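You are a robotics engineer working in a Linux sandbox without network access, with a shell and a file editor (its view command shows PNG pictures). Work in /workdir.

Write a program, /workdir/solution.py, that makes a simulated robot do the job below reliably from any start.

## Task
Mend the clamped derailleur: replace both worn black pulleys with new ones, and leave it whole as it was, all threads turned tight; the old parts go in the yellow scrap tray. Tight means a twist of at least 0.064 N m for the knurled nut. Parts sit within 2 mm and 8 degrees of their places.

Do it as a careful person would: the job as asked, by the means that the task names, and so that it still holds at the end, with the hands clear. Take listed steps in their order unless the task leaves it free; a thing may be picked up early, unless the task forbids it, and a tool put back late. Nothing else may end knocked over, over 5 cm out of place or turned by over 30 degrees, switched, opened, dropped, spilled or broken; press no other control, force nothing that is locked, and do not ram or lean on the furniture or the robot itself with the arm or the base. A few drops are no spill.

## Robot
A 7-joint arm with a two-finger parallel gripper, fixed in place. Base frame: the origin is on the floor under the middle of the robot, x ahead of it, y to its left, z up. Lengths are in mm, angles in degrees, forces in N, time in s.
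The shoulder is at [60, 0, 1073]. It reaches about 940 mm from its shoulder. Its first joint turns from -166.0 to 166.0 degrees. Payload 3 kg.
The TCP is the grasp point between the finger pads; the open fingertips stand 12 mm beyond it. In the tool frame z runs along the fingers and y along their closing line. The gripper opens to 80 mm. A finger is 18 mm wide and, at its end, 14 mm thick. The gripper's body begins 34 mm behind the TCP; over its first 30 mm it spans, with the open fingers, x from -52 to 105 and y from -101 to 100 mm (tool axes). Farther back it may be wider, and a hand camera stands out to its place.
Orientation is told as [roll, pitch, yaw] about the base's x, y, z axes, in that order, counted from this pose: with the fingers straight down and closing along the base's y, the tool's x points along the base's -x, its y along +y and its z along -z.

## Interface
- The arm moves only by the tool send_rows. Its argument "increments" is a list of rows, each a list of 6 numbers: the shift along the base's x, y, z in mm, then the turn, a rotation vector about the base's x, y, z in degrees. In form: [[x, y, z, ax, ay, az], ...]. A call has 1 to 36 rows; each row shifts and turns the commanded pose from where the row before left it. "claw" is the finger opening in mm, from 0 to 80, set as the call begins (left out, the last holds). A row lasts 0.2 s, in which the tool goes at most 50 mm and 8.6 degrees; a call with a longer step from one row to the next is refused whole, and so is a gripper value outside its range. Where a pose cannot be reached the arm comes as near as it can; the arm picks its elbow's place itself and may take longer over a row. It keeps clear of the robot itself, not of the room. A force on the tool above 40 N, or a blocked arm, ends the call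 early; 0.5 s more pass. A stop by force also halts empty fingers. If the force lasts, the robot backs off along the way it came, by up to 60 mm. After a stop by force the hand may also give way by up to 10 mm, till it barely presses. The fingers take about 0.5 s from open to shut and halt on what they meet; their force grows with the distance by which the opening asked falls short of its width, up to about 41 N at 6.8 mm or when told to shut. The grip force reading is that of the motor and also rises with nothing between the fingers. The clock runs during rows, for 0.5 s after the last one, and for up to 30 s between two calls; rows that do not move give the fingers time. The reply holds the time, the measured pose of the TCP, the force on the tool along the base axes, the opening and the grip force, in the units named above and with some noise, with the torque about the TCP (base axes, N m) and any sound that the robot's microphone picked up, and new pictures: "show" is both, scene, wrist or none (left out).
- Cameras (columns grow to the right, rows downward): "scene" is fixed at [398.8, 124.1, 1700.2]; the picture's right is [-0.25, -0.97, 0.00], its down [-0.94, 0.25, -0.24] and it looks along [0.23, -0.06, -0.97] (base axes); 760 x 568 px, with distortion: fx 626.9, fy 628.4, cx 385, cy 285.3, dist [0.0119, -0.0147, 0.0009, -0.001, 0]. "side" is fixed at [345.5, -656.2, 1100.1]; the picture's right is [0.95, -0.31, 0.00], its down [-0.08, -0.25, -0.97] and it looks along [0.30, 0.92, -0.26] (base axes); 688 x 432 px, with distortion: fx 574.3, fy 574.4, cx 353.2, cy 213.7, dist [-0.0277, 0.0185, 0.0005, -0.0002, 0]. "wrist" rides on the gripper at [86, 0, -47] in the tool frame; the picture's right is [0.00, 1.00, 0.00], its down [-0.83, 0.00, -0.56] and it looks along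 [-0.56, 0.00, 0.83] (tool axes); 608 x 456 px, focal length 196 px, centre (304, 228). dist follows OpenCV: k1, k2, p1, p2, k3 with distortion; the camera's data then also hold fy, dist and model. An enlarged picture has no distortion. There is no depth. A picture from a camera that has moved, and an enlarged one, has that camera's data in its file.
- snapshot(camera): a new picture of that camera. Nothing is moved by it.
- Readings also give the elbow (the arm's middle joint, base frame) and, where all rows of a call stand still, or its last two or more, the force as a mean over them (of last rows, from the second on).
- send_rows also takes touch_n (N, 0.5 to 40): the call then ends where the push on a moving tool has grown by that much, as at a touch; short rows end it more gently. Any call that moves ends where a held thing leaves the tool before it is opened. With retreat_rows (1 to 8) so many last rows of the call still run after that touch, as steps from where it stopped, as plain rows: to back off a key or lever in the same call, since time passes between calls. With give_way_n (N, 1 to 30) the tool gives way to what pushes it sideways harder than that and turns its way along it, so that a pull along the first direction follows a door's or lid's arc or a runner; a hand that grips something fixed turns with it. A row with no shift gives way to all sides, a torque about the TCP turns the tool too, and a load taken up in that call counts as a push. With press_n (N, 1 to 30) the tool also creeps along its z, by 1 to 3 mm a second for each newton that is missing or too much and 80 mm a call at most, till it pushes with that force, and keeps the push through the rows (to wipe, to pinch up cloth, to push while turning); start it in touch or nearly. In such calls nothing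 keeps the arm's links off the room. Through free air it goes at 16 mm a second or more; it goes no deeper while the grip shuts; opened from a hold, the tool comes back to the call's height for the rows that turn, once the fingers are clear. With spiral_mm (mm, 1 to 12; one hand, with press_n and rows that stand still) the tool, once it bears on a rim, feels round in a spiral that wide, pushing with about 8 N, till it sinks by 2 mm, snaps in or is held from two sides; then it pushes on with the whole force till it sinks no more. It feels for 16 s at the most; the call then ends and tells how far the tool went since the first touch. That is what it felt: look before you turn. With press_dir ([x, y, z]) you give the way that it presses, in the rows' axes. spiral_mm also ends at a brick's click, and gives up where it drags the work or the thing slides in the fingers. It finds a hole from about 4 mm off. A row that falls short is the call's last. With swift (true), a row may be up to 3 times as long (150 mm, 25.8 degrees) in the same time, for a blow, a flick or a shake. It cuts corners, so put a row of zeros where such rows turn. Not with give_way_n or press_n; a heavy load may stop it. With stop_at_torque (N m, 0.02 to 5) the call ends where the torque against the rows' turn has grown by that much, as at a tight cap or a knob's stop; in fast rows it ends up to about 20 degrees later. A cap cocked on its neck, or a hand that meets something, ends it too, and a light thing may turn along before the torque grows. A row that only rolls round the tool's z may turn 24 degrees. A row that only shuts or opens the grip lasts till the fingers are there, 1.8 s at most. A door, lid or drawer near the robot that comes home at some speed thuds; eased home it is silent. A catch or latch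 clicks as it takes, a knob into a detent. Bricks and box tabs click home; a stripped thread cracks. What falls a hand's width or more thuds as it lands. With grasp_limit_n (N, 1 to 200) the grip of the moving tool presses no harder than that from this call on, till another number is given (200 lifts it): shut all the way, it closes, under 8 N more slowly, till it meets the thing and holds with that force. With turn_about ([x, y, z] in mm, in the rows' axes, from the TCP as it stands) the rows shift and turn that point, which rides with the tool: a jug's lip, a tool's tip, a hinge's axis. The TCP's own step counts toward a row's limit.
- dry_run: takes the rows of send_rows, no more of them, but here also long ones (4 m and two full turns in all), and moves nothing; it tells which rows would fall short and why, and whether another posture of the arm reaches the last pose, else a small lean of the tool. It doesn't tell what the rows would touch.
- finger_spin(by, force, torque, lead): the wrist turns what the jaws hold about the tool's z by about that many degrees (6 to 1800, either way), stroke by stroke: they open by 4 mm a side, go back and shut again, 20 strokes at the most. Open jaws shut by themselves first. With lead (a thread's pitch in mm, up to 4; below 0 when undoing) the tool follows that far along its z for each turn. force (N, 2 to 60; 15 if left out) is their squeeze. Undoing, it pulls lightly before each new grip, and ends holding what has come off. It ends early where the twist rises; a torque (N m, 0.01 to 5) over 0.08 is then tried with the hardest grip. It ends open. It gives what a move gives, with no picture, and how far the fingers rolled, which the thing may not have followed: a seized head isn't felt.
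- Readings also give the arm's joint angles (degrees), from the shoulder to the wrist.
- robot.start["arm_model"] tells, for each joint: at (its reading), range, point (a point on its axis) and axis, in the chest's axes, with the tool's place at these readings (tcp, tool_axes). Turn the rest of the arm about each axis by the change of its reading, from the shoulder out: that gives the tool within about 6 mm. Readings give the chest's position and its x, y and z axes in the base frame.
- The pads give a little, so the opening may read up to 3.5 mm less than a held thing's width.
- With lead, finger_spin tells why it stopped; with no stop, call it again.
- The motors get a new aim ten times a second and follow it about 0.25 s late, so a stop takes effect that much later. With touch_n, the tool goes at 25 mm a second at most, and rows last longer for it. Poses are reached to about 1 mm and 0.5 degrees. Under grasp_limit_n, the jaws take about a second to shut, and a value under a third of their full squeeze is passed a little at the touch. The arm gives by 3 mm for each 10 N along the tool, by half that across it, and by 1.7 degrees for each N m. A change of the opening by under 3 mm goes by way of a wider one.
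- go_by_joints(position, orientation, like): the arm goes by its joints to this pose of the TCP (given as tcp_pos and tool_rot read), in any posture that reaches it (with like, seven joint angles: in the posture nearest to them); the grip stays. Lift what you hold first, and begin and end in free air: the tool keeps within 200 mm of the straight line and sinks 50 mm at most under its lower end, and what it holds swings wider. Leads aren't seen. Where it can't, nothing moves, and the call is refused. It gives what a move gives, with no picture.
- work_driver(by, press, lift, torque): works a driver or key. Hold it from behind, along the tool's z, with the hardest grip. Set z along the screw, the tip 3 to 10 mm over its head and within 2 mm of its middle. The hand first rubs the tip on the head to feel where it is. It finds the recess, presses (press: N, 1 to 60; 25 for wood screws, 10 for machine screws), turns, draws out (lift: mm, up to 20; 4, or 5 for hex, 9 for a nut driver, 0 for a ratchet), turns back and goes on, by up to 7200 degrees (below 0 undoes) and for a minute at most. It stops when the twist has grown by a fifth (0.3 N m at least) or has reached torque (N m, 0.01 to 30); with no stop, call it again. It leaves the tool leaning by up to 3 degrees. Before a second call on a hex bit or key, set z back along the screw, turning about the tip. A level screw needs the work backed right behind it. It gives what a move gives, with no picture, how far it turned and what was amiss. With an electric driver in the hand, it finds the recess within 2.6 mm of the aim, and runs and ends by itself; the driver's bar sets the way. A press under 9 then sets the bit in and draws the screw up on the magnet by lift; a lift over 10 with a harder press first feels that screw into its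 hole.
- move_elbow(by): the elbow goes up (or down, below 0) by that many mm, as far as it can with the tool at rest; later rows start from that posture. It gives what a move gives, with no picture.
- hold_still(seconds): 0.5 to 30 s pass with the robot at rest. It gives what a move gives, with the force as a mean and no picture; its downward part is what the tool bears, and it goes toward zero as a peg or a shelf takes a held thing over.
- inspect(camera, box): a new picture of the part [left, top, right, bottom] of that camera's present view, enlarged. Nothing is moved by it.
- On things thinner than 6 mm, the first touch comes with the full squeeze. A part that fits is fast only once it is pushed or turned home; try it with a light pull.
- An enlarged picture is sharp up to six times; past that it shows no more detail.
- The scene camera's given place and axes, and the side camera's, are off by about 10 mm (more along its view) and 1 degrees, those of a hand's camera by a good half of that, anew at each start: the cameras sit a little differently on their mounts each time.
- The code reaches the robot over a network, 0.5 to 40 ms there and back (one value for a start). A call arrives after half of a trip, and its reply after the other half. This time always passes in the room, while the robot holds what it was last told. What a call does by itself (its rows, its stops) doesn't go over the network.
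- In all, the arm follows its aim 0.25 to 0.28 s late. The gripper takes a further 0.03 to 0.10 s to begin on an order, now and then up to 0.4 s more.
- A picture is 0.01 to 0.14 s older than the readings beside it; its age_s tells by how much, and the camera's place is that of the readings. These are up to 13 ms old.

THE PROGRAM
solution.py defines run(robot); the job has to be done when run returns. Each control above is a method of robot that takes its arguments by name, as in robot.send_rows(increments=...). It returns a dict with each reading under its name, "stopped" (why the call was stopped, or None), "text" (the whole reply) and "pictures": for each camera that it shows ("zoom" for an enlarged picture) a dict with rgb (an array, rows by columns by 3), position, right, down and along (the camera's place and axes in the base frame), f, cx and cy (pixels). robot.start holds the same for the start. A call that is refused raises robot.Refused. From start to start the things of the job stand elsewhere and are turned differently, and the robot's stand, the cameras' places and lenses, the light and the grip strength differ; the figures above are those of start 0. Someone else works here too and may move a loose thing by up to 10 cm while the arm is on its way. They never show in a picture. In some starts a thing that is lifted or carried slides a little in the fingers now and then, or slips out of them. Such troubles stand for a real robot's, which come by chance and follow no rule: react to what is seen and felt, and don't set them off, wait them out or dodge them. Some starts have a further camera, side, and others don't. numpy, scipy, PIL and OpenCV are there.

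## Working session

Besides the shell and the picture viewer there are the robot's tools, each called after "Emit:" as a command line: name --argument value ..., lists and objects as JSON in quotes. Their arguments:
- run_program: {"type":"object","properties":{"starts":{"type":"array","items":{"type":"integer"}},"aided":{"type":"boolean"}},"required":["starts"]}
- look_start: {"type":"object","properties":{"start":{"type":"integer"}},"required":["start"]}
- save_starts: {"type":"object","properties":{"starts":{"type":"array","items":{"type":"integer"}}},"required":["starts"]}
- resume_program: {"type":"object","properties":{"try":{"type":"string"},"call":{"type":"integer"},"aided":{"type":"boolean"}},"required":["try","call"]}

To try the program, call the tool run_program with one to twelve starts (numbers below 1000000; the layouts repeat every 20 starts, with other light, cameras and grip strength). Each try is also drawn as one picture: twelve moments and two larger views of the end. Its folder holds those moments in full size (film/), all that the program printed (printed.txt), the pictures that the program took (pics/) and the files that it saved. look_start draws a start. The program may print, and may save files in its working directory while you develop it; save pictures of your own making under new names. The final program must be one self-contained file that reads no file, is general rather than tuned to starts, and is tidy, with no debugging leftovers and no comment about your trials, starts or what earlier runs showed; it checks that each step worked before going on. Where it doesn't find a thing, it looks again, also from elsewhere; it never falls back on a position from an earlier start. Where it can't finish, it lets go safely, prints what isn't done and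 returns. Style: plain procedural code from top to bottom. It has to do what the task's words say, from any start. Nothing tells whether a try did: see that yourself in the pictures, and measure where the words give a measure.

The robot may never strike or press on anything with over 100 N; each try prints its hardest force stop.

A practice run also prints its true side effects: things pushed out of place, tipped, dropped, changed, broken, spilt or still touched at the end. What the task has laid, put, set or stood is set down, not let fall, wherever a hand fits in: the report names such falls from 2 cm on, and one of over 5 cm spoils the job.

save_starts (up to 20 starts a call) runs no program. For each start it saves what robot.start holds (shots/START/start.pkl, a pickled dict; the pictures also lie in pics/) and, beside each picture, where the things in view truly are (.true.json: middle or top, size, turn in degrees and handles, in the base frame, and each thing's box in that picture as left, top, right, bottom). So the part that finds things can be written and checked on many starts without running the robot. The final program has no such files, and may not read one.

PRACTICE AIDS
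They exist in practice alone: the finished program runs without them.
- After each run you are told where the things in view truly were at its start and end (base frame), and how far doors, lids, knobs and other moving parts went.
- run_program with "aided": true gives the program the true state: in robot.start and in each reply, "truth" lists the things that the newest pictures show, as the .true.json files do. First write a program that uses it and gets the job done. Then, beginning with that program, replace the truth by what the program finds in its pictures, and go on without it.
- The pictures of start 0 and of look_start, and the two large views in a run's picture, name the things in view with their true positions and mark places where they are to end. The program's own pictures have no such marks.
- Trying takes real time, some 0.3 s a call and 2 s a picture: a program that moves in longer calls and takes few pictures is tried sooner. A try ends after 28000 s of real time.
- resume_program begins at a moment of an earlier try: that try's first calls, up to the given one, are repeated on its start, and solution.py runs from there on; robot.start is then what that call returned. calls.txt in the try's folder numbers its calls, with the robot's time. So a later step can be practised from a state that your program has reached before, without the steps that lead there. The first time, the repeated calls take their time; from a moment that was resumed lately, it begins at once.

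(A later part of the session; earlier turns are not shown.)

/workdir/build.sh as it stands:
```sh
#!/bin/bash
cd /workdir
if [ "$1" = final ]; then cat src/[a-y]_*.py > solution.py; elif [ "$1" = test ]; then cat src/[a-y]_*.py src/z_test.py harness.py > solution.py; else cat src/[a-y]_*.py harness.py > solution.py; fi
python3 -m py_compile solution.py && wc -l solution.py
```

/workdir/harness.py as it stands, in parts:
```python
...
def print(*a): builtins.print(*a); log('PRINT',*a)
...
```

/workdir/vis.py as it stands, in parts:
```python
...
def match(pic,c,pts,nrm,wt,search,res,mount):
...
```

View /workdir/runs/042_start71/film.png

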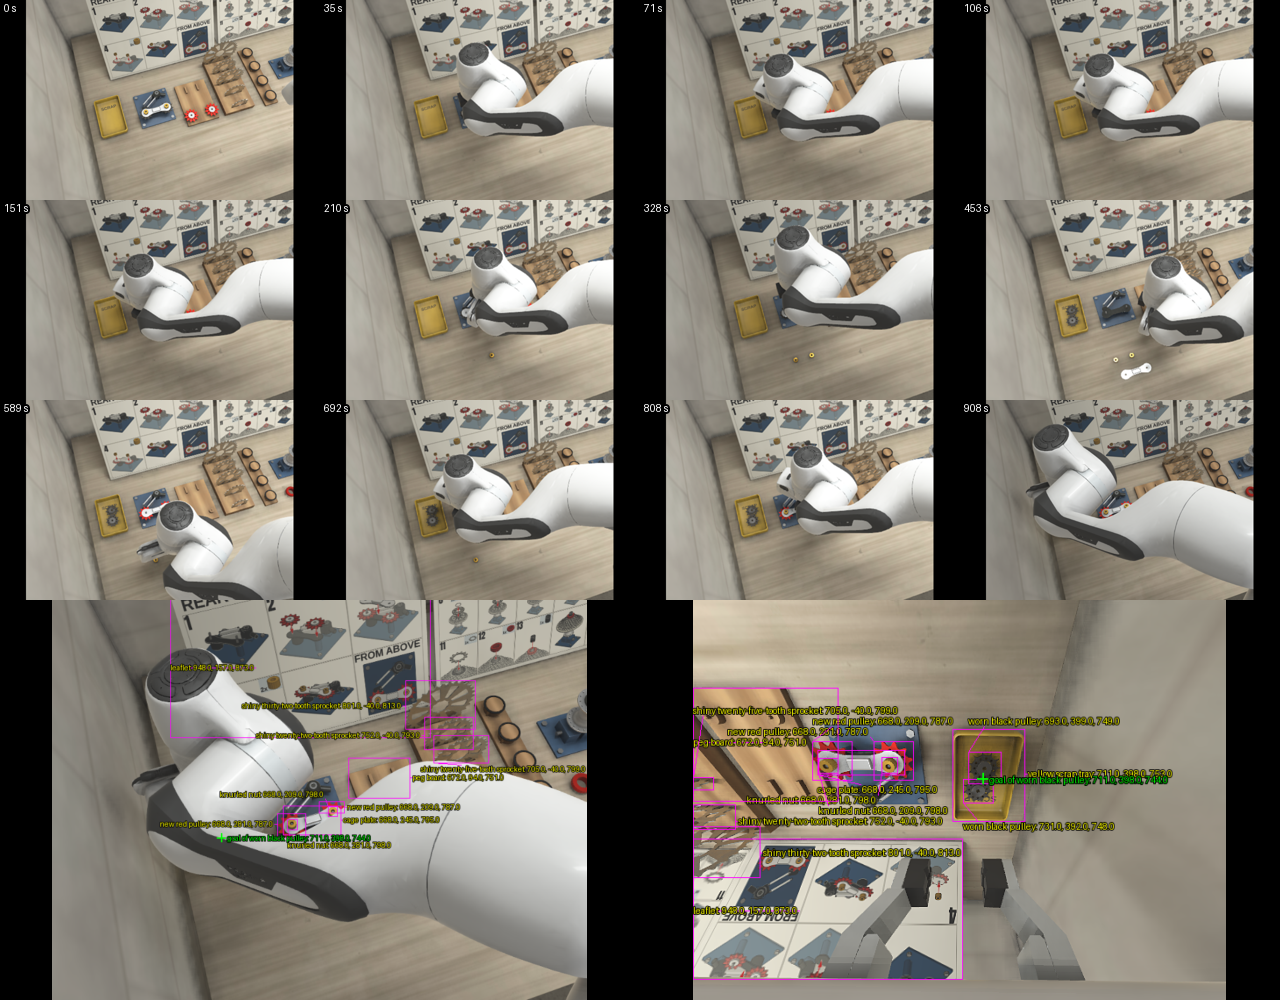

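```bash
cd /workdir && cat harness.py && cat ev.py && cat seg.py && ./build.sh
```

```text
# ======== development harness
import builtins, pickle, sys, time, traceback
_t0=time.process_time()
def log(*a):
    with open('log.txt','a') as f: builtins.print(*[np.round(x,2).tolist() if isinstance(x,(np.ndarray,float,np.floating)) else x for x in a],file=f)
_skip=('clock','tcp_pos','tool_rot','ft_force','moment','grip_width','grip_force','joint angles','elbow','chest position','chest axes',"joints allow a turn about the tool's z of",'mean force','stops so far')
class _Spy:
    def __init__(s,r): s.r=r; s.start=r.start; s.Refused=r.Refused; s.n=0; s.pic=0; s.truth=r.start.get('truth')
    def __getattr__(s,name):
        f=getattr(s.r,name)
        def call(**k):
            r=f(**k); s.n+=1
            who='/'.join([x.name for x in traceback.extract_stack()[:-1] if x.filename.endswith('solution.py') and x.name not in('run','send','<genexpr>','call','wrapped')][-3:])
            if r.get('pictures'):
                s.pic+=1; s.truth=r.get('truth')
                for c,p in r['pictures'].items():
                    q=dict(p); q['rgb']=cv2.imencode('.png',p['rgb'])[1]
                    pickle.dump(dict(pic=q,r={a:b for a,b in now['reply'].items() if a not in('pictures','text','truth')},truth=s.truth,who=who,now={a:b for a,b in now.items() if a in('mount','cage','heading','bench colour','grip','aim','carried')}),open(f'v{s.n:04d}.pkl','wb'))
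                log(f'#{s.n}',who,'PIC')
            else:
                with open('arm.txt','a') as fa: builtins.print(s.n,*r['tcp_pos'],*r['tool_rot'],*r['elbow'],*r['joint angles'],file=fa)
                extra=[l.split('; the commanded')[0].replace('the force on the tool changed by as much as was asked','touch') for l in r['text'].split('\n') if l.split(':')[0] not in _skip]
                log(f'#{s.n}',who,r['clock'],*r['tcp_pos'],'r',*r['tool_rot'],'F',*r.get('mean force',r['ft_force']),'Mz',r['moment'][2],'w',r['grip_width'],'g',r['grip_force'],'j2','%.0f/%.0f'%(r['joint angles'][1],((np.array(r['elbow'])-[60,0,0])@turn(azimuth(np.array(r['tcp_pos'])-[60,0,0])))[1]),*extra,'|',*(np.sum(k['increments'],0)[:3] if 'increments' in k else []))
            return r
        return call
def _true(name,p):
    t=[x for x in (now['robot'].truth or []) if x['name']==name and 'centre' in x]
    if not t: return ''
    x=min(t,key=lambda x:np.linalg.norm(np.array(x['centre'])-p)); return f"TRUE {x['centre']} yaw {x['yaw']} tilt {x['tilt']}"
def _wrap(name,show):
    if name not in globals(): return
    f=globals()[name]
    def wrapped(*a,**k):
        r=f(*a,**k); log('   ',name,*show(r,*a,**k)); return r
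    globals()[name]=wrapped
_wrap('fit',lambda r,part,views,*a,**k:(part['name'],len(views),r[0][0],'yaw',heading(r[0][1]),'slant',slant(r[0][1]),'score',float(r[1]),_true(part['name'],r[0][0])))
_wrap('adjust',lambda r,*a:(now['mount'],now['cage'],now['heading'],'miss',float(np.median(r)),float(r.max()),len(r)))
_wrap('spot_cage',lambda r,*a:r or ['none'])
_wrap('feel_nut_top',lambda r:(r,))
_wrap('choose_grip',lambda r,*a,**k:r)
_wrap('tip',lambda r,*a,**k:(r,))
_wrap('free_spot',lambda r,*a,**k:r)
_wrap('tray_spot',lambda r,*a,**k:r)
_wrap('measure_grip',lambda r,*a,**k:(now['grip'][0],Rotation.from_matrix(now['grip'][1]).as_euler('xyz',degrees=True)))
_wrap('scan_',lambda r,part,view,near,reach,*a,**k:(part['name'],near,reach,[(round(float(s),2),np.round(p[0][:2]).tolist()) for s,p in r[:2]]))
_wrap('slip_on',lambda r,*a:(a[0],r))
_wrap('start_thread',lambda r,*a:(a[0],r))
_wrap('sits',lambda r,key,left,seat:(key,r,now['things'][key][1][0]-on_cage(0,left,seat),slant(now['things'][key][1][1])))
def _dump(r,*a):
    pickle.dump({k:v for k,v in now.items() if k not in('robot','reply')},open('state.pkl','wb')); return [(k,np.round(v[1][0]).tolist()) for k,v in now['things'].items()]
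_wrap('survey',_dump)
def print(*a): builtins.print(*a); log('PRINT',*a)
_run=run
def run(robot):
    try: _run(_Spy(robot))
    finally: log('cpu',time.process_time()-_t0)
import sys,re,glob,numpy as np
lim=float(sys.argv[2]) if len(sys.argv)>2 else 9
for d in sorted(glob.glob(f'/workdir/runs/{sys.argv[1]}*')):
    L=open(d+'/log.txt').read().split('\n'); out=[]; last=''
    for l in L:
        m=re.match(r'#(\d+) (\S+) ([\d.]+) (\S+) (\S+) (\S+) r (\S+) (\S+) (\S+) F (\S+) (\S+) (\S+) Mz (\S+) w (\S+) g (\S+) j2 (\S+)(.*)',l)
        if m:
            last=m[1]; F=np.array([float(m[i]) for i in(10,11,12)]); x=m[17].split('|')[0].strip()
            usual=any(k in m[2] for k in('feel_nut_top','screw_on/strokes','start_thread/rise')) or ('set_down/move' in m[2] or 'slip_on/move' in m[2]) and 'touch' in x
            if np.linalg.norm(F)>(lim+8 if 'strokes' in m[2] or 'feel' in m[2] else lim) or (x and not usual) or 'limit' in x:
                out.append(f"#{m[1]} {m[2]} ({m[4]},{m[5]},{m[6]}) y{m[9]} F{F.round().astype(int).tolist()} w{m[14]} {x[:70]}")
        elif l.startswith('PRINT') and 'Done' not in l: out.append(f'#{last} '+l[:90])
        elif re.match(r'    (sits .* False|start_thread .* False)',l): out.append(f'#{last}'+l[:90])
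        elif l.startswith('    measure_grip'):
            v=[float(x) for x in re.findall(r'-?[\d.]+',l)]
            if abs(v[0])>2 or max(abs(v[3]),abs(v[4]))>2.5 or v[2]<-16: out.append(f'#{last}'+l)
    print(d.split('/')[-1],L[-2][:12]); [print('  ',o) for o in out]
import sys,re
run,a,b,pat=sys.argv[1],int(sys.argv[2]),int(sys.argv[3]),sys.argv[4] if len(sys.argv)>4 else '.'
n=0
for l in open(f'/workdir/runs/{run}/log.txt'):
    m=re.match(r'#(\d+)',l)
    if m: n=int(m[1])
    if a<=n<=b and re.search(pat,l): print(('' if m else f'#{n}')+l.rstrip()[:175])
1293 solution.py
```

Emit:
run_program --starts '[64,67,71]'

```text
start 64: the program ran to its end; ended at 823 s after 576 calls; force stops 0; side effects: none; picture: runs/043_start64/film.png
truly, at the start (base frame, mm): cage plate middle [504.0, -370.0, 795.0], turned -135.0 degrees; new red pulley middle [386.0, -401.0, 762.0], turned -138.0 degrees; new red pulley middle [329.0, -452.0, 762.0], turned -138.0 degrees; knurled nut middle [530.0, -344.0, 798.0], turned -135.0 degrees; knurled nut middle [479.0, -395.0, 798.0], turned -135.0 degrees; worn black pulley middle [530.0, -344.0, 787.0], turned -135.0 degrees; worn black pulley middle [479.0, -395.0, 787.0], turned -135.0 degrees; yellow scrap tray top [642.0, -288.0, 744.0], turned -135.0 degrees; shiny fourteen-tooth sprocket middle [260.0, -529.0, 777.0], turned -135.0 degrees; shiny eighteen-tooth sprocket middle [294.0, -563.0, 785.0], turned -135.0 degrees; peg board middle [391.0, -463.0, 751.0], turned -138.0 degrees; shiny twenty-five-tooth sprocket middle [329.0, -597.0, 799.0], turned -135.0 degrees; slotted block middle [327.0, -596.0, 751.0], turned -135.0 degrees; shiny twenty-two-tooth sprocket middle [362.0,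 -631.0, 793.0], turned -135.0 degrees; sprocket spacer middle [173.0, -614.0, 767.0], turned -135.0 degrees; shiny thirty-two-tooth sprocket middle [397.0, -666.0, 813.0], turned -135.0 degrees
truly, at the end (base frame, mm): cage plate middle [504.0, -370.0, 795.0], turned -135.0 degrees; new red pulley middle [479.0, -395.0, 787.0], turned -110.0 degrees; new red pulley middle [529.0, -344.0, 787.0], turned 168.0 degrees; knurled nut middle [530.0, -344.0, 798.0], turned 39.0 degrees; knurled nut middle [479.0, -395.0, 798.0], turned -27.0 degrees; worn black pulley middle [652.0, -310.0, 748.0], turned -136.0 degrees; worn black pulley middle [626.0, -284.0, 749.0], turned -148.0 degrees; yellow scrap tray top [645.0, -291.0, 744.0], turned -135.0 degrees; yellow scrap tray middle [645.0, -291.0, 753.0], turned -135.0 degrees; peg board middle [391.0, -463.0, 751.0], turned -138.0 degrees; leaflet middle [707.0, -582.0, 873.0], turned -136.0 degrees; shiny twenty-five-tooth sprocket middle [329.0, -597.0, 799.0], turned -135.0 degrees; shiny eighteen-tooth sprocket middle [294.0, -563.0, 785.0], turned -135.0 degrees; shiny twenty-two-tooth sprocket middle [362.0, -631.0, 793.0], turned -135.0 degrees; shiny fourteen-tooth sprocket middle [260.0, -529.0, 777.0], turned -135.0 degrees; shiny thirty-two-tooth sprocket middle [397.0, -666.0, 813.0], turned -135.0 degrees
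Done: new pulleys fitted, both nuts tight, worn pulleys in the tray.

start 67: the program ran to its end; ended at 839 s after 585 calls; force stops 0; side effects: none; picture: runs/043_start67/film.png
truly, at the start (base frame, mm): cage plate middle [618.0, 195.0, 795.0], turned -90.0 degrees; new red pulley middle [570.0, 84.0, 762.0], turned -94.0 degrees; new red pulley middle [564.0, 8.0, 762.0], turned -94.0 degrees; knurled nut middle [618.0, 231.0, 798.0], turned -90.0 degrees; knurled nut middle [618.0, 159.0, 798.0], turned -90.0 degrees; worn black pulley middle [618.0, 231.0, 787.0], turned -90.0 degrees; worn black pulley middle [618.0, 159.0, 787.0], turned -90.0 degrees; yellow scrap tray top [530.0, 242.0, 744.0], turned 8.0 degrees; shiny fourteen-tooth sprocket middle [558.0, -90.0, 777.0], turned -90.0 degrees; shiny eighteen-tooth sprocket middle [606.0, -90.0, 785.0], turned -90.0 degrees; shiny twenty-five-tooth sprocket middle [655.0, -90.0, 799.0], turned -90.0 degrees; sprocket spacer middle [557.0, -212.0, 767.0], turned -90.0 degrees; peg board middle [617.0, 42.0, 751.0], turned -94.0 degrees; slotted block middle [653.0, -90.0, 751.0], turned -90.0 degrees; shiny twenty-two-tooth sprocket middle [702.0, -90.0, 793.0], turned -90.0 degrees; sprocket spacer middle [621.0, -212.0, 767.0], turned -90.0 degrees
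truly, at the end (base frame, mm): cage plate middle [618.0, 195.0, 795.0], turned -90.0 degrees; new red pulley middle [618.0, 231.0, 787.0], turned -99.0 degrees; new red pulley middle [618.0, 159.0, 787.0], turned -131.0 degrees; knurled nut middle [618.0, 231.0, 798.0], turned 69.0 degrees; knurled nut middle [618.0, 159.0, 798.0], turned 14.0 degrees; worn black pulley middle [525.0, 265.0, 748.0], turned 142.0 degrees; worn black pulley middle [532.0, 214.0, 748.0], turned -37.0 degrees; yellow scrap tray top [528.0, 240.0, 744.0], turned 8.0 degrees; yellow scrap tray middle [528.0, 240.0, 753.0], turned 8.0 degrees; peg board middle [617.0, 42.0, 751.0], turned -94.0 degrees; shiny fourteen-tooth sprocket middle [558.0, -90.0, 777.0], turned -90.0 degrees; shiny eighteen-tooth sprocket middle [606.0, -90.0, 785.0], turned -90.0 degrees; shiny twenty-five-tooth sprocket middle [655.0, -90.0, 799.0], turned -90.0 degrees; slotted block middle [653.0, -90.0, 751.0], turned -90.0 degrees; shiny twenty-two-tooth sprocket middle [702.0, -90.0, 793.0], turned -90.0 degrees; leaflet middle [917.0, 188.0, 873.0], turned -86.0 degrees
Done: new pulleys fitted, both nuts tight, worn pulleys in the tray.

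start 71: the program ran to its end; ended at 910 s after 645 calls; force stops 0; side effects: none; picture: runs/043_start71/film.png
truly, at the start (base frame, mm): cage plate middle [668.0, 245.0, 795.0], turned -90.0 degrees; new red pulley middle [622.0, 133.0, 762.0], turned -90.0 degrees; new red pulley middle [622.0, 57.0, 762.0], turned -90.0 degrees; knurled nut middle [668.0, 281.0, 798.0], turned -90.0 degrees; knurled nut middle [668.0, 209.0, 798.0], turned -90.0 degrees; worn black pulley middle [668.0, 281.0, 787.0], turned -90.0 degrees; worn black pulley middle [668.0, 209.0, 787.0], turned -90.0 degrees; yellow scrap tray top [708.0, 400.0, 744.0], turned -90.0 degrees; shiny fourteen-tooth sprocket middle [608.0, -40.0, 777.0], turned -90.0 degrees; shiny eighteen-tooth sprocket middle [656.0, -40.0, 785.0], turned -90.0 degrees; sprocket spacer middle [607.0, -162.0, 767.0], turned -90.0 degrees; shiny twenty-five-tooth sprocket middle [705.0, -40.0, 799.0], turned -90.0 degrees; sprocket spacer middle [671.0, -162.0, 767.0], turned -90.0 degrees; lockring middle [603.0, -250.0, 747.0], turned -90.0 degrees; shiny twenty-two-tooth sprocket middle [752.0, -40.0, 793.0], turned -90.0 degrees; slotted block middle [703.0, -40.0, 751.0], turned -90.0 degrees
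truly, at the end (base frame, mm): cage plate middle [668.0, 246.0, 795.0], turned -90.0 degrees; new red pulley middle [668.0, 281.0, 787.0], turned -49.0 degrees; new red pulley middle [668.0, 209.0, 787.0], turned -115.0 degrees; knurled nut middle [668.0, 281.0, 798.0], turned 105.0 degrees; knurled nut middle [668.0, 209.0, 798.0], turned 14.0 degrees; worn black pulley middle [733.0, 391.0, 748.0], turned -90.0 degrees; worn black pulley middle [692.0, 392.0, 749.0], turned -107.0 degrees; yellow scrap tray top [711.0, 400.0, 744.0], turned -90.0 degrees; yellow scrap tray middle [711.0, 400.0, 753.0], turned -90.0 degrees; peg board middle [672.0, 94.0, 751.0], turned -90.0 degrees; leaflet middle [948.0, 157.0, 873.0], turned -91.0 degrees; shiny twenty-five-tooth sprocket middle [705.0, -40.0, 799.0], turned -90.0 degrees; shiny eighteen-tooth sprocket middle [656.0, -40.0, 785.0], turned -90.0 degrees; shiny twenty-two-tooth sprocket middle [752.0, -40.0, 793.0], turned -90.0 degrees; shiny fourteen-tooth sprocket middle [608.0, -40.0, 777.0], turned -90.0 degrees; shiny thirty-two-tooth sprocket middle [801.0, -40.0, 813.0], turned -90.0 degrees
The knurled nut slipped out of the fingers; looking for it.
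The knurled nut slipped out of the fingers; looking for it.
Done: new pulleys fitted, both nuts tight, worn pulleys in the tray.
```

```bash
cd /workdir && cat > cmp.py <<'E'
import sys,re,difflib
def load(d):
    T=[l.split() for l in open(f'runs/{d}/calls.txt')]
    t=[float(x[1]) for x in T]; return [(x[3],round(b-a,1)) for x,a,b in zip(T,[0]+t,t)]
for s in sys.argv[1:]:
    a,b=load(f'042_start{s}'),load(f'043_start{s}')
    who={int(m[1]):m[2] for m in (re.match(r'#(\d+) (\S+)',l) for l in open(f'runs/043_start{s}/log.txt')) if m}
    # DP alignment
    import numpy as np
    n,m=len(a),len(b); D=np.zeros((n+1,m+1)); D[:,0]=np.arange(n+1)*.8; D[0]=np.arange(m+1)*.8
    c=lambda x,y:(3 if x[0]!=y[0] else min(abs(x[1]-y[1]),1.5))
    for i in range(n):
        for j in range(m): D[i+1,j+1]=min(D[i,j]+c(a[i],b[j]),D[i,j+1]+.8,D[i+1,j]+.8)
    i,j=n,m; out=[]
    while i and j:
        if abs(D[i,j]-D[i-1,j-1]-c(a[i-1],b[j-1]))<1e-9:
            if c(a[i-1],b[j-1])>.45: out.append(f'{i} {a[i-1][1]} vs {j} {b[j-1][1]} {who.get(j)}')
            i-=1;j-=1
        elif abs(D[i,j]-D[i-1,j]-.8)<1e-9: out.append(f'{i} {a[i-1][1]} extra near {who.get(j)}'); i-=1
        else: j-=1
    print('==',s); print('\n'.join(out[::-1]))
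E
python3 cmp.py 64 67 71; python3 ev.py 043 9
```

```text
== 64
51 0.7 vs 51 1.7 unscrew/move
54 1.7 vs 54 2.5 unscrew/strokes
55 0.7 vs 57 2.7 unscrew/strokes
62 1.7 vs 64 2.5 unscrew/strokes
86 2.5 extra near unscrew/strokes
88 2.5 extra near unscrew/strokes
99 1.9 vs 99 2.4 unscrew/strokes
110 0.7 extra near park/set_down/move
121 0.7 extra near unscrew/travel/move
122 0.8 vs 120 1.8 unscrew/move
125 1.8 extra near unscrew/settle/move
133 2.3 extra near unscrew/strokes
135 2.3 extra near unscrew/strokes
150 2.5 vs 145 1.7 unscrew/strokes
151 2.7 vs 146 2.2 unscrew/strokes
203 0.8 extra near bring/pick/move
212 1.7 vs 208 1.1 park/set_down/move
233 2.2 vs 233 0.8 pick/settle/move
262 0.7 extra near bring/pick/move
265 0.8 extra near bring/pick/move
266 0.7 extra near bring/pick/move
267 0.7 extra near bring/pick/move
268 0.8 extra near bring/pick/move
292 1.3 vs 290 0.7 bring/pick/look
295 1.5 vs 294 0.8 pick/settle/move
297 0.0 extra near pick/settle/move
298 1.5 vs 296 0.7 pick/settle/move
299 2.2 vs 297 0.9 pick/settle/move
303 2.2 vs 301 2.8 slip_on/travel/move
312 2.6 vs 310 1.8 mount/slip_on/move
313 6.7 vs 311 5.5 bring/mount/slip_on
338 2.2 vs 342 1.6 slip_on/travel/move
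343 2.0 vs 347 0.8 slip_on/settle/move
363 0.7 extra near bring/pick/move
364 0.8 extra near bring/pick/move
365 0.7 extra near bring/pick/move
366 0.7 extra near bring/pick/move
376 0.7 extra near mount/slip_on/move
377 0.8 extra near mount/slip_on/move
379 0.9 extra near slip_on/settle/move
401 0.7 vs 398 2.2 bring/pick/move
403 2.1 extra near pick/settle/move
419 1.7 extra near bring/screw_on/move
420 2.4 extra near bring/screw_on/move
444 1.7 vs 440 2.3 bring/screw_on/strokes
448 1.9 vs 444 2.4 bring/screw_on/strokes
462 1.9 vs 458 2.4 bring/screw_on/strokes
465 1.3 vs 461 2.0 bring/screw_on/strokes
466 1.3 vs 462 1.9 bring/screw_on/strokes
501 0.8 extra near start_thread/slip_on/move
527 1.7 vs 524 2.4 bring/screw_on/strokes
533 2.3 vs 530 1.8 bring/screw_on/strokes
541 2.5 vs 538 2.0 bring/screw_on/strokes
543 2.5 vs 540 1.9 bring/screw_on/strokes
549 2.4 vs 546 1.9 bring/screw_on/strokes
556 1.2 extra near bring/screw_on/strokes
559 1.1 extra near bring/screw_on/strokes
== 67
60 2.5 vs 61 1.7 unscrew/strokes
61 2.8 extra near unscrew/strokes
62 2.5 vs 62 2.0 unscrew/strokes
63 2.7 extra near unscrew/strokes
92 1.7 vs 95 2.5 unscrew/strokes
95 1.9 vs 98 2.4 unscrew/strokes
116 0.8 extra near unscrew/travel/move
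117 0.7 extra near unscrew/travel/move
125 1.8 extra near unscrew/settle/move
126 1.9 extra near unscrew/settle/move
142 2.5 vs 144 2.0 unscrew/strokes
146 1.7 vs 148 2.4 unscrew/strokes
170 2.3 vs 174 2.9 unscrew/strokes
219 0.8 extra near bring/pick/open_to
225 2.1 vs 230 0.7 pick/settle/move
259 2.1 extra near pick/settle/move
285 2.7 vs 295 1.9 pick/travel/move
286 1.5 vs 296 0.8 pick/travel/move
298 0.8 extra near pick/settle/move
307 0.7 extra near mount/slip_on/move
308 0.7 extra near mount/slip_on/move
309 0.8 extra near mount/slip_on/move
310 0.7 extra near mount/slip_on/move
311 1.9 extra near mount/slip_on/move
312 11.3 vs 316 3.5 mount/slip_on/move
331 0.7 extra near bring/pick/move
332 0.7 extra near bring/pick/move
333 0.8 extra near bring/pick/move
334 0.7 extra near bring/pick/move
345 0.8 extra near mount/slip_on/move
346 0.7 extra near mount/slip_on/move
347 0.7 extra near mount/slip_on/move
348 0.8 vs 345 1.9 mount/slip_on/move
349 3.7 vs 346 8.0 bring/mount/slip_on
371 2.1 vs 369 0.8 pick/settle/move
417 3.7 extra near start_thread/slip_on/move
423 2.2 extra near bring/screw_on/strokes
425 2.7 extra near bring/screw_on/strokes
435 2.5 vs 433 1.8 bring/screw_on/strokes
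439 2.4 vs 437 1.7 bring/screw_on/strokes
445 1.9 vs 443 2.4 bring/screw_on/strokes
457 2.4 vs 455 1.9 bring/screw_on/strokes
463 2.7 vs 461 2.1 bring/screw_on/strokes
544 1.9 vs 548 2.5 bring/screw_on/strokes
554 3.3 extra near bring/screw_on/strokes
557 2.0 vs 560 1.3 bring/screw_on/strokes
== 71
32 6.5 vs 32 5.4 calibrate/feel_nut_top/move
37 3.8 vs 37 2.8 take_stock/survey/move
47 1.5 vs 47 0.8 unscrew/settle/move
72 2.4 vs 72 1.9 unscrew/strokes
96 2.3 vs 96 2.8 unscrew/strokes
105 1.4 extra near set_down/settle/move
108 0.1 extra near set_down/settle/move
110 0.9 vs 108 1.8 park/set_down/move
113 0.0 extra near let_go/rise/move
117 2.1 vs 116 1.6 unscrew/open_to
118 0.8 vs 117 1.8 unscrew/travel/move
119 0.7 extra near unscrew/travel/move
121 0.7 extra near unscrew/settle/move
122 1.0 extra near unscrew/settle/move
124 2.9 extra near unscrew/move
128 0.0 extra near unscrew/settle/move
132 0.9 extra near unscrew/strokes
133 1.2 extra near unscrew/strokes
134 1.3 extra near unscrew/strokes
135 0.9 extra near unscrew/strokes
136 0.8 extra near unscrew/strokes
137 0.0 extra near unscrew/strokes
140 0.8 extra near unscrew/strokes
141 0.7 extra near unscrew/strokes
142 1.6 extra near unscrew/strokes
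143 0.7 extra near unscrew/strokes
159 1.9 vs 143 2.8 unscrew/strokes
164 1.8 extra near unscrew/strokes
166 2.5 vs 149 1.8 unscrew/strokes
167 3.1 extra near unscrew/strokes
180 1.8 vs 162 0.7 strokes/settle/move
183 1.8 extra near unscrew/strokes
193 2.9 extra near set_down/travel/move
194 2.0 extra near set_down/travel/move
215 2.3 vs 194 1.5 bring/pick/open_to
246 0.8 extra near bring/pick/open_to
260 1.2 extra near set_down/travel/move
265 0.7 extra near scrap/set_down/move
275 3.1 vs 254 2.5 hover/travel/move
276 1.5 vs 255 0.8 find/look_closely/look
279 1.7 vs 258 1.0 pick/travel/move
300 0.8 extra near scrap/set_down/move
301 0.7 extra near scrap/set_down/move
304 1.1 extra near scrap/set_down/move
315 1.5 extra near bring/pick/open_to
317 1.3 extra near pick/travel/move
326 2.1 vs 302 0.7 pick/settle/move
339 3.6 vs 315 2.4 mount/slip_on/move
395 2.1 extra near pick/settle/move
407 1.7 vs 387 0.8 slip_on/settle/move
408 6.8 vs 388 2.7 mount/slip_on/move
452 2.5 vs 481 2.0 bring/screw_on/strokes
462 2.4 vs 492 1.9 bring/screw_on/strokes
466 2.1 vs 496 2.6 bring/screw_on/strokes
476 1.7 vs 506 2.4 bring/screw_on/strokes
484 1.9 vs 514 2.5 bring/screw_on/strokes
502 1.8 vs 532 2.5 bring/screw_on
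503 1.2 vs 533 2.4 bring/screw_on/open_to
520 0.7 extra near bring/pick/move
521 0.8 extra near bring/pick/move
522 0.7 extra near bring/pick/move
523 0.8 extra near bring/pick/move
524 2.1 extra near bring/pick/move
529 1.0 extra near pick/settle/move
530 2.1 extra near pick/settle/move
531 1.3 extra near pick/settle/move
532 3.0 extra near pick/settle/move
533 0.9 extra near pick/settle/move
535 0.7 extra near bring/pick/move
536 0.0 extra near bring/pick/move
537 2.7 extra near bring/pick/move
538 0.9 extra near bring/pick/move
539 0.7 extra near bring/pick/move
540 0.0 extra near bring/pick/move
541 4.3 extra near bring/pick/move
543 0.1 extra near pick/settle/move
544 2.1 extra near pick/settle/move
545 3.9 extra near pick/settle/move
546 0.9 extra near pick/settle/move
547 0.8 extra near pick/settle/move
548 0.0 extra near pick/settle/move
549 1.4 extra near pick/settle/move
551 0.7 extra near pick/settle/move
552 2.2 extra near pick/settle/move
579 2.4 vs 583 1.9 bring/screw_on/strokes
589 1.9 vs 595 2.5 bring/screw_on/strokes
595 1.9 vs 601 2.4 bring/screw_on/strokes
607 1.9 vs 613 2.5 bring/screw_on/strokes
613 2.4 vs 619 1.7 bring/screw_on/strokes
614 2.0 vs 620 1.3 bring/screw_on/strokes
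615 2.0 vs 621 1.4 bring/screw_on/strokes
043_start64 cpu 59.69
   #206    measure_grip [0.68, -0.0, -17.58] [0.14, 0.21, 0.17]
   #311 bring/mount/slip_on (529.2,-344.0,791.5) y-135.2 F[-1, 1, 4] w46.7 the tool went since the first touch: [-0.5, 0.8, 0.1] stopped in row 2
043_start67 cpu 58.09
   #346 bring/mount/slip_on (617.8,158.4,791.5) y-89.9 F[-1, 1, 4] w47.5 the tool went since the first touch: [-0.7, -0.2, 0.1] stopped in row 
043_start71 cpu 67.35
   #316 bring/mount/slip_on (667.8,280.7,791.6) y90.3 F[0, 0, 5] w47.8 the tool went since the first touch: [0.3, -0.3, -0.4] stopped in row 
   #410 bring/pick/move (519.3,242.0,752.4) y0.9 F[-1, 0, -1] w27.7 stopped in row 8: touch
   #414 PRINT The knurled nut slipped out of the fingers; looking for it.
   #437 slip_on/travel/move (638.6,274.3,831.4) y110.2 F[1, -1, 0] w0.0 stopped in row 15: the held thing left the tool
   #437 PRINT The knurled nut slipped out of the fingers; looking for it.
```

```bash
cd /workdir && grep -h -i "stopped" runs/03[0-9]*/log.txt runs/04*/log.txt | sed 's/.*stopped in row [0-9]*: //; s/|.*//' | sed 's/[0-9.]\+/N/g' | cut -c1-90 | sort | uniq -c | sort -rn | head -20; grep -i "above\|over 40\|too high\|collision\|force on the tool" runs/0[234]*/log.txt | cut -c1-260 | tail -20
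```

```text
    526 touch 
    144 the torque grew by the amount asked 
     43 it sank and bears again, or is held from two sides 
      7 the held thing left the tool 
      7 the force on the tool passed its limit at N N (the readings are from after the stop) 
      7 the arm was blocked (hand on something outside) 
      6 the arm was blocked 
      5 the arm was blocked (forearm on something outside) 
      2 PRINT Stopped: the cage plate could not be put in its placeN Not done: put the plate back;
      1 the arm was blocked (upper arm on something outside) 
      1 PRINT Stopped: the knurled nut could not be put in its placeN Not done: screw the nuts on 
      1 #N travel/mind_elbow/swing_elbow N N N N r N N N F N N N Mz -N w N g N jN N/-N the wrist l
runs/021_start21/log.txt:#395 pick/settle/move 527.6 466.4 192.6 753.9 r 0.0 0.2 -1.0 F 0.8 0.0 0.7 Mz -0.01 w 27.8 g 0.0 j2 26/-19 stopped in row 1: the force on the tool passed its limit at 40 N (the readings are from after the stop) | -0.26 0.18 -0.28
runs/022_start30/log.txt:#184 park/set_down/move 302.2 467.4 294.6 752.5 r 0.1 -2.3 90.0 F 0.5 -0.1 0.4 Mz 0.05 w 13.8 g 38.1 j2 33/-80 stopped in row 6: the force on the tool passed its limit at 40 N (the readings are from after the stop) | 0.03 0.29 -10.57
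runs/022_start38/log.txt:#402 bring/pick/move 540.9 513.3 263.6 752.5 r 0.0 -0.1 1.9 F 0.3 -0.9 -0.9 Mz 0.0 w 27.8 g 0.0 j2 32/-7 stopped in row 8: the force on the tool passed its limit at 40 N (the readings are from after the stop) | -0.5 0.39 -32.5
runs/024_start22/log.txt:#212 turn_over/tip/move 310.5 403.2 87.3 755.1 r 0.1 41.9 -90.0 F 0.1 -0.3 0.3 Mz -0.01 w 14.0 g 39.8 j2 37/116 stopped in row 8: the force on the tool passed its limit at 40 N (the readings are from after the stop) | 0.31 -0.09 -24.21
runs/025_start41/log.txt:#451 park/set_down/move 592.2 467.0 192.1 762.3 r 0.0 0.3 90.0 F -1.0 0.7 -0.4 Mz -0.01 w 0.0 g 0.1 j2 25/-52 stopped in row 5: the force on the tool passed its limit at 40 N (the readings are from after the stop) | 0.74 0.0 -24.87
runs/025_start42/log.txt:#405 pick/settle/move 545.4 415.5 114.6 752.4 r -0.1 0.1 0.2 F 1.8 0.9 0.7 Mz 0.0 w 27.6 g 0.2 j2 20/-11 stopped in row 1: the force on the tool passed its limit at 40 N (the readings are from after the stop) | 0.43 -0.59 -0.11
runs/025_start43/log.txt:#447 bring/pick/move 587.1 592.3 165.8 767.3 r -0.7 0.2 91.6 F -0.7 -1.2 -0.8 Mz 0.0 w 27.9 g 0.0 j2 34/-39 stopped in row 7: the force on the tool passed its limit at 40 N (the readings are from after the stop) | 0.59 1.35 -32.42
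runs/025_start43/log.txt:#519 bring/pick/move 651.8 592.1 166.7 766.8 r -0.2 0.2 91.5 F -1.0 -0.7 -0.1 Mz -0.03 w 19.0 g 0.1 j2 34/-43 stopped in row 7: the force on the tool passed its limit at 40 N (the readings are from after the stop) | -0.36 0.75 -32.35
runs/025_start43/log.txt:#604 bring/pick/move 729.7 590.8 166.4 767.3 r -0.8 -0.1 91.3 F -0.7 0.0 0.6 Mz 0.03 w 19.3 g 0.1 j2 34/-52 stopped in row 8: the force on the tool passed its limit at 40 N (the readings are from after the stop) | 0.12 0.36 -32.28
runs/026_start10/log.txt:#818 bring/pick/move 1005.4 573.9 250.2 766.7 r -0.1 0.3 59.0 F 0.0 -0.5 -0.4 Mz 0.03 w 20.0 g 0.1 j2 34/2 stopped in row 7: the force on the tool passed its limit at 40 N (the readings are from after the stop) | -0.33 -0.43 -31.83
runs/026_start10/log.txt:#832 bring/pick/move 1019.0 572.8 248.7 762.6 r -0.4 -0.3 30.0 F 0.3 0.3 -1.2 Mz 0.04 w 20.0 g 0.1 j2 35/14 stopped in row 8: the force on the tool passed its limit at 40 N (the readings are from after the stop) | 0.25 -0.03 -32.68
runs/026_start11/log.txt:#772 bring/pick/move 983.6 586.7 228.6 765.8 r -0.6 0.0 82.6 F -1.1 1.2 3.1 Mz 0.06 w 27.1 g 0.0 j2 35/-22 stopped in row 8: the force on the tool passed its limit at 40 N (the readings are from after the stop) | 0.04 0.17 -32.27
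runs/037_start0/log.txt:#283 pick/travel/move 731.7 469.5 241.9 835.2 r -0.1 0.7 -78.2 F -0.5 -1.8 -0.2 Mz 0.06 w 27.1 g 0.1 j2 15/24 stopped in row 3: the force on the tool passed its limit at 40 N (the readings are from after the stop) | -57.09 61.46 -16.48
runs/040_start15/log.txt:#1042 bring/pick/move 1238.5 499.1 -296.1 775.2 r 7.3 -1.0 72.2 F 0.6 -0.2 -0.8 Mz 0.02 w 19.1 g 0.0 j2 30/-16 stopped in row 7: the force on the tool passed its limit at 40 N (the readings are from after the stop) | -4.34 1.64 -31.66
runs/040_start5/log.txt:#665 bring/pick/move 862.7 575.4 211.7 764.9 r 0.7 0.0 -75.5 F 1.1 0.8 -0.5 Mz 0.0 w 34.7 g 0.0 j2 34/31 stopped in row 8: the force on the tool passed its limit at 40 N (the readings are from after the stop) | 0.18 0.39 -31.87
runs/040_start5/log.txt:#696 bring/pick/move 896.2 573.5 212.8 765.0 r -0.1 -0.1 -75.9 F -0.4 0.0 -0.6 Mz -0.04 w 44.1 g 0.0 j2 34/30 stopped in row 7: the force on the tool passed its limit at 40 N (the readings are from after the stop) | 0.0 0.6 -31.92
runs/040_start5/log.txt:#730 pick/rise/move 932.3 573.9 212.3 763.7 r 0.4 0.0 -75.5 F -1.1 -0.7 1.3 Mz 0.05 w 35.3 g 0.0 j2 34/29 stopped in row 1: the force on the tool passed its limit at 40 N (the readings are from after the stop) | 0.0 0.0 0.4
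runs/040_start5/log.txt:#896 bring/pick/move 1100.9 573.7 212.6 764.6 r 0.2 -0.1 -75.5 F 0.4 0.0 0.0 Mz 0.01 w 44.2 g 0.0 j2 34/30 stopped in row 7: the force on the tool passed its limit at 40 N (the readings are from after the stop) | -0.48 0.07 -32.16
runs/040_start5/log.txt:#933 pick/rise/move 1139.0 575.0 214.3 765.4 r 0.7 0.1 -75.9 F -0.4 0.8 -0.4 Mz 0.03 w 36.0 g 0.0 j2 34/33 stopped in row 1: the force on the tool passed its limit at 40 N (the readings are from after the stop) | 0.0 0.0 0.4
```

```bash
cd /workdir && cat > solution.py <<'E'
def run(robot):
    print([l for l in robot.start['text'].split('\n') if 'stop' in l or 'tcp_pos' in l])
E
sed -n '395,420p' runs/042_start64/calls.txt | tr '\n' ';'
```

```text
395 537.7 s send_rows;396 538.4 s send_rows;397 538.4 s inspect;398 539.8 s send_rows;399 540.6 s send_rows;400 541.3 s send_rows;401 542.0 s send_rows;402 542.8 s send_rows;403 544.9 s send_rows;404 545.8 s send_rows;405 547.8 s send_rows;406 549.1 s send_rows;407 553.3 s send_rows;408 554.0 s send_rows;409 554.7 s send_rows;410 554.8 s inspect;411 555.9 s send_rows;412 556.6 s send_rows;413 557.4 s send_rows;414 559.2 s send_rows;415 562.0 s send_rows;416 563.1 s send_rows;417 564.0 s send_rows;418 566.8 s send_rows;419 568.5 s send_rows;420 570.9 s send_rows;
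```

Emit:
resume_program --try "runs/042_start64" --call 410

```text
start 64: the program ran to its end; ended at 557 s after 0 calls; force stops 0; side effects: mech nut is still touched; picture: runs/044_start64/film.png
truly, at the start (base frame, mm): cage plate middle [504.0, -370.0, 795.0], turned -135.0 degrees; new red pulley middle [386.0, -401.0, 762.0], turned -138.0 degrees; new red pulley middle [329.0, -452.0, 762.0], turned -138.0 degrees; knurled nut middle [530.0, -344.0, 798.0], turned -135.0 degrees; knurled nut middle [479.0, -395.0, 798.0], turned -135.0 degrees; worn black pulley middle [530.0, -344.0, 787.0], turned -135.0 degrees; worn black pulley middle [479.0, -395.0, 787.0], turned -135.0 degrees; yellow scrap tray top [642.0, -288.0, 744.0], turned -135.0 degrees; shiny fourteen-tooth sprocket middle [260.0, -529.0, 777.0], turned -135.0 degrees; shiny eighteen-tooth sprocket middle [294.0, -563.0, 785.0], turned -135.0 degrees; peg board middle [391.0, -463.0, 751.0], turned -138.0 degrees; shiny twenty-five-tooth sprocket middle [329.0, -597.0, 799.0], turned -135.0 degrees; slotted block middle [327.0, -596.0, 751.0], turned -135.0 degrees; shiny twenty-two-tooth sprocket middle [362.0, -631.0, 793.0], turned -135.0 degrees; sprocket spacer middle [173.0, -614.0, 767.0], turned -135.0 degrees; shiny thirty-two-tooth sprocket middle [397.0, -666.0, 813.0], turned -135.0 degrees
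truly, at the end (base frame, mm): cage plate middle [504.0, -370.0, 795.0], turned -135.0 degrees; new red pulley middle [529.0, -344.0, 787.0], turned -110.0 degrees; new red pulley middle [479.0, -396.0, 787.0], turned 168.0 degrees; knurled nut middle [532.0, -343.0, 821.0], turned -32.0 degrees; knurled nut middle [364.0, -300.0, 745.0], turned -165.0 degrees; worn black pulley middle [656.0, -315.0, 748.0], turned -135.0 degrees; worn black pulley middle [627.0, -288.0, 749.0], turned -135.0 degrees; yellow scrap tray top [646.0, -292.0, 744.0], turned -135.0 degrees; yellow scrap tray middle [646.0, -292.0, 753.0], turned -135.0 degrees; peg board middle [391.0, -463.0, 751.0], turned -138.0 degrees; leaflet middle [707.0, -582.0, 873.0], turned -136.0 degrees; shiny twenty-five-tooth sprocket middle [329.0, -597.0, 799.0], turned -135.0 degrees; shiny eighteen-tooth sprocket middle [294.0, -563.0, 785.0], turned -135.0 degrees; shiny fourteen-tooth sprocket middle [260.0, -529.0, 777.0], turned -135.0 degrees; slotted block middle [327.0, -596.0, 751.0], turned -135.0 degrees; shiny twenty-two-tooth sprocket middle [362.0, -631.0, 793.0], turned -135.0 degrees
[]
```

```bash
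cd /workdir && cat > solution.py <<'E'
def run(robot):
    print({k:v for k,v in robot.start.items() if k not in ('pictures','arm_model')})
    print(robot.hold_still(seconds=0.5)['text'])
E
```

```text
(no output)
```

Emit:
resume_program --try "runs/042_start64" --call 410

```text
start 64: the program ran to its end; ended at 558 s after 1 calls; force stops 0; side effects: mech nut is still touched; picture: runs/045_start64/film.png
truly, at the start (base frame, mm): cage plate middle [504.0, -370.0, 795.0], turned -135.0 degrees; new red pulley middle [386.0, -401.0, 762.0], turned -138.0 degrees; new red pulley middle [329.0, -452.0, 762.0], turned -138.0 degrees; knurled nut middle [530.0, -344.0, 798.0], turned -135.0 degrees; knurled nut middle [479.0, -395.0, 798.0], turned -135.0 degrees; worn black pulley middle [530.0, -344.0, 787.0], turned -135.0 degrees; worn black pulley middle [479.0, -395.0, 787.0], turned -135.0 degrees; yellow scrap tray top [642.0, -288.0, 744.0], turned -135.0 degrees; shiny fourteen-tooth sprocket middle [260.0, -529.0, 777.0], turned -135.0 degrees; shiny eighteen-tooth sprocket middle [294.0, -563.0, 785.0], turned -135.0 degrees; peg board middle [391.0, -463.0, 751.0], turned -138.0 degrees; shiny twenty-five-tooth sprocket middle [329.0, -597.0, 799.0], turned -135.0 degrees; slotted block middle [327.0, -596.0, 751.0], turned -135.0 degrees; shiny twenty-two-tooth sprocket middle [362.0, -631.0, 793.0], turned -135.0 degrees; sprocket spacer middle [173.0, -614.0, 767.0], turned -135.0 degrees; shiny thirty-two-tooth sprocket middle [397.0, -666.0, 813.0], turned -135.0 degrees
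truly, at the end (base frame, mm): cage plate middle [504.0, -370.0, 795.0], turned -135.0 degrees; new red pulley middle [529.0, -344.0, 787.0], turned -110.0 degrees; new red pulley middle [479.0, -396.0, 787.0], turned 168.0 degrees; knurled nut middle [532.0, -343.0, 821.0], turned -32.0 degrees; knurled nut middle [364.0, -300.0, 745.0], turned -165.0 degrees; worn black pulley middle [656.0, -315.0, 748.0], turned -135.0 degrees; worn black pulley middle [627.0, -288.0, 749.0], turned -135.0 degrees; yellow scrap tray top [646.0, -292.0, 744.0], turned -135.0 degrees; yellow scrap tray middle [646.0, -292.0, 753.0], turned -135.0 degrees; peg board middle [391.0, -463.0, 751.0], turned -138.0 degrees; leaflet middle [707.0, -582.0, 873.0], turned -136.0 degrees; shiny twenty-five-tooth sprocket middle [329.0, -597.0, 799.0], turned -135.0 degrees; shiny eighteen-tooth sprocket middle [294.0, -563.0, 785.0], turned -135.0 degrees; shiny fourteen-tooth sprocket middle [260.0, -529.0, 777.0], turned -135.0 degrees; slotted block middle [327.0, -596.0, 751.0], turned -135.0 degrees; shiny twenty-two-tooth sprocket middle [362.0, -631.0, 793.0], turned -135.0 degrees
{'stopped': None, 'text': '6.91 times; it has an f, cx and cy of its own', 'clock': 556.8, 'tcp_pos': [531.6, -343.3, 836.1], 'tool_rot': [-0.2, 0.3, 90.2], 'ft_force': [0.4, 0.1, 0.4], 'moment': [0.04, 0.04, 0.0], 'grip_width': 13.6, 'grip_force': 39.9, 'joint angles': [-74.6, 33.9, 38.5, 118.5, -34.1, 38.5, -103.6], 'elbow': [169.5, -207.1, 1299.7], 'chest position': [0.0, -0.1, 1073.0], 'chest axes': [[1.0, 0.0, 0.0], [0.0, 1.0, 0.0], [0.0, 0.0, 1.0]], '6.91 times; it has an f, cx and cy of its own': ''}
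clock: 557.9
tcp_pos: [531.6, -343.3, 836.0]
tool_rot: [-0.2, 0.3, 90.2]
ft_force: [-0.2, -0.4, 0.0]
mean force: [-0.1, 0.2, -0.22]
moment: [0.0, 0.01, -0.04]
grip_width: 13.6
grip_force: 39.8
joint angles: [-74.6, 33.9, 38.5, 118.5, -34.1, 38.5, -103.6]
elbow: [169.5, -207.1, 1299.7]
chest position: [0.0, -0.1, 1073.0]
chest axes: [[1.0, 0.0, 0.0], [0.0, 1.0, 0.0], [0.0, 0.0, 1.0]]
```

Emit:
resume_program --try "runs/042_start64" --call 550

```text
start 64: the program ran to its end; ended at 789 s after 1 calls; force stops 1, the hardest at 40 N; side effects: none; picture: runs/046_start64/film.png
truly, at the start (base frame, mm): cage plate middle [504.0, -370.0, 795.0], turned -135.0 degrees; new red pulley middle [386.0, -401.0, 762.0], turned -138.0 degrees; new red pulley middle [329.0, -452.0, 762.0], turned -138.0 degrees; knurled nut middle [530.0, -344.0, 798.0], turned -135.0 degrees; knurled nut middle [479.0, -395.0, 798.0], turned -135.0 degrees; worn black pulley middle [530.0, -344.0, 787.0], turned -135.0 degrees; worn black pulley middle [479.0, -395.0, 787.0], turned -135.0 degrees; yellow scrap tray top [642.0, -288.0, 744.0], turned -135.0 degrees; shiny fourteen-tooth sprocket middle [260.0, -529.0, 777.0], turned -135.0 degrees; shiny eighteen-tooth sprocket middle [294.0, -563.0, 785.0], turned -135.0 degrees; peg board middle [391.0, -463.0, 751.0], turned -138.0 degrees; shiny twenty-five-tooth sprocket middle [329.0, -597.0, 799.0], turned -135.0 degrees; slotted block middle [327.0, -596.0, 751.0], turned -135.0 degrees; shiny twenty-two-tooth sprocket middle [362.0, -631.0, 793.0], turned -135.0 degrees; sprocket spacer middle [173.0, -614.0, 767.0], turned -135.0 degrees; shiny thirty-two-tooth sprocket middle [397.0, -666.0, 813.0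], turned -135.0 degrees
truly, at the end (base frame, mm): cage plate middle [504.0, -370.0, 795.0], turned -135.0 degrees; new red pulley middle [529.0, -344.0, 787.0], turned -110.0 degrees; new red pulley middle [479.0, -396.0, 787.0], turned 168.0 degrees; knurled nut middle [530.0, -344.0, 803.0], turned -104.0 degrees; knurled nut middle [364.0, -300.0, 745.0], turned -165.0 degrees; worn black pulley middle [656.0, -315.0, 748.0], turned -135.0 degrees; worn black pulley middle [627.0, -288.0, 749.0], turned -135.0 degrees; peg board middle [391.0, -463.0, 751.0], turned -138.0 degrees; yellow scrap tray middle [646.0, -292.0, 753.0], turned -135.0 degrees; shiny eighteen-tooth sprocket middle [294.0, -563.0, 785.0], turned -135.0 degrees; shiny fourteen-tooth sprocket middle [260.0, -529.0, 777.0], turned -135.0 degrees; shiny twenty-five-tooth sprocket middle [329.0, -597.0, 799.0], turned -135.0 degrees; slotted block middle [327.0, -596.0, 751.0], turned -135.0 degrees; shiny twenty-two-tooth sprocket middle [362.0, -631.0, 793.0], turned -135.0 degrees; shiny thirty-two-tooth sprocket middle [397.0, -666.0, 813.0], turned -135.0 degrees; leaflet middle [707.0, -582.0, 873.0], turned -136.0 degrees
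{'stopped': None, 'text': "clock: 787.6\ntcp_pos: [455.5, -381.5, 808.0]\ntool_rot: [-1.1, 0.3, -142.6]\nft_force: [0.6, -0.1, 0.5]\nmoment: [0.05, 0.06, 0.0]\ngrip_width: 0.0\ngrip_force: 30.9\njoint angles: [6.8, 40.8, -49.3, 122.5, 50.1, 41.1, 65.4]\nelbow: [312.5, -32.1, 1277.7]\njoints allow a turn about the tool's z of: [60.0, -350.0]\nchest position: [0.1, -0.2, 1073.0]\nchest axes: [[1.0, 0.0, -0.0001], [0.0, 1.0, 0.0001], [0.0001, -0.0001, 1.0]]\nhardest press of base, trunk or arm so far: 66 N\nstops so far: 2, the hardest at 40 N", 'clock': 787.6, 'tcp_pos': [455.5, -381.5, 808.0], 'tool_rot': [-1.1, 0.3, -142.6], 'ft_force': [0.6, -0.1, 0.5], 'moment': [0.05, 0.06, 0.0], 'grip_width': 0.0, 'grip_force': 30.9, 'joint angles': [6.8, 40.8, -49.3, 122.5, 50.1, 41.1, 65.4], 'elbow': [312.5, -32.1, 1277.7], "joints allow a turn about the tool's z of": [60.0, -350.0], 'chest position': [0.1, -0.2, 1073.0], 'chest axes': [[1.0, 0.0, -0.0001], [0.0, 1.0, 0.0001], [0.0001, -0.0001, 1.0]], 'hardest press of base, trunk or arm so far': '66 N', 'stops so far': '2, the hardest at 40 N'}
clock: 788.6
tcp_pos: [455.2, -381.5, 807.9]
tool_rot: [-1.1, 0.3, -142.2]
ft_force: [-0.3, 0.6, -0.3]
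mean force: [0.03, 0.1, -0.28]
moment: [-0.02, 0.0, -0.01]
grip_width: 0.0
grip_force: 31.1
joint angles: [6.6, 40.8, -49.2, 122.5, 50.0, 41.0, 65.0]
elbow: [312.5, -32.1, 1277.7]
chest position: [0.0, -0.1, 1073.0]
chest axes: [[1.0, 0.0, 0.0], [0.0, 1.0, 0.0], [0.0, 0.0, 1.0]]
hardest press of base, trunk or arm so far: 66 N
stops so far: 2, the hardest at 40 N
```

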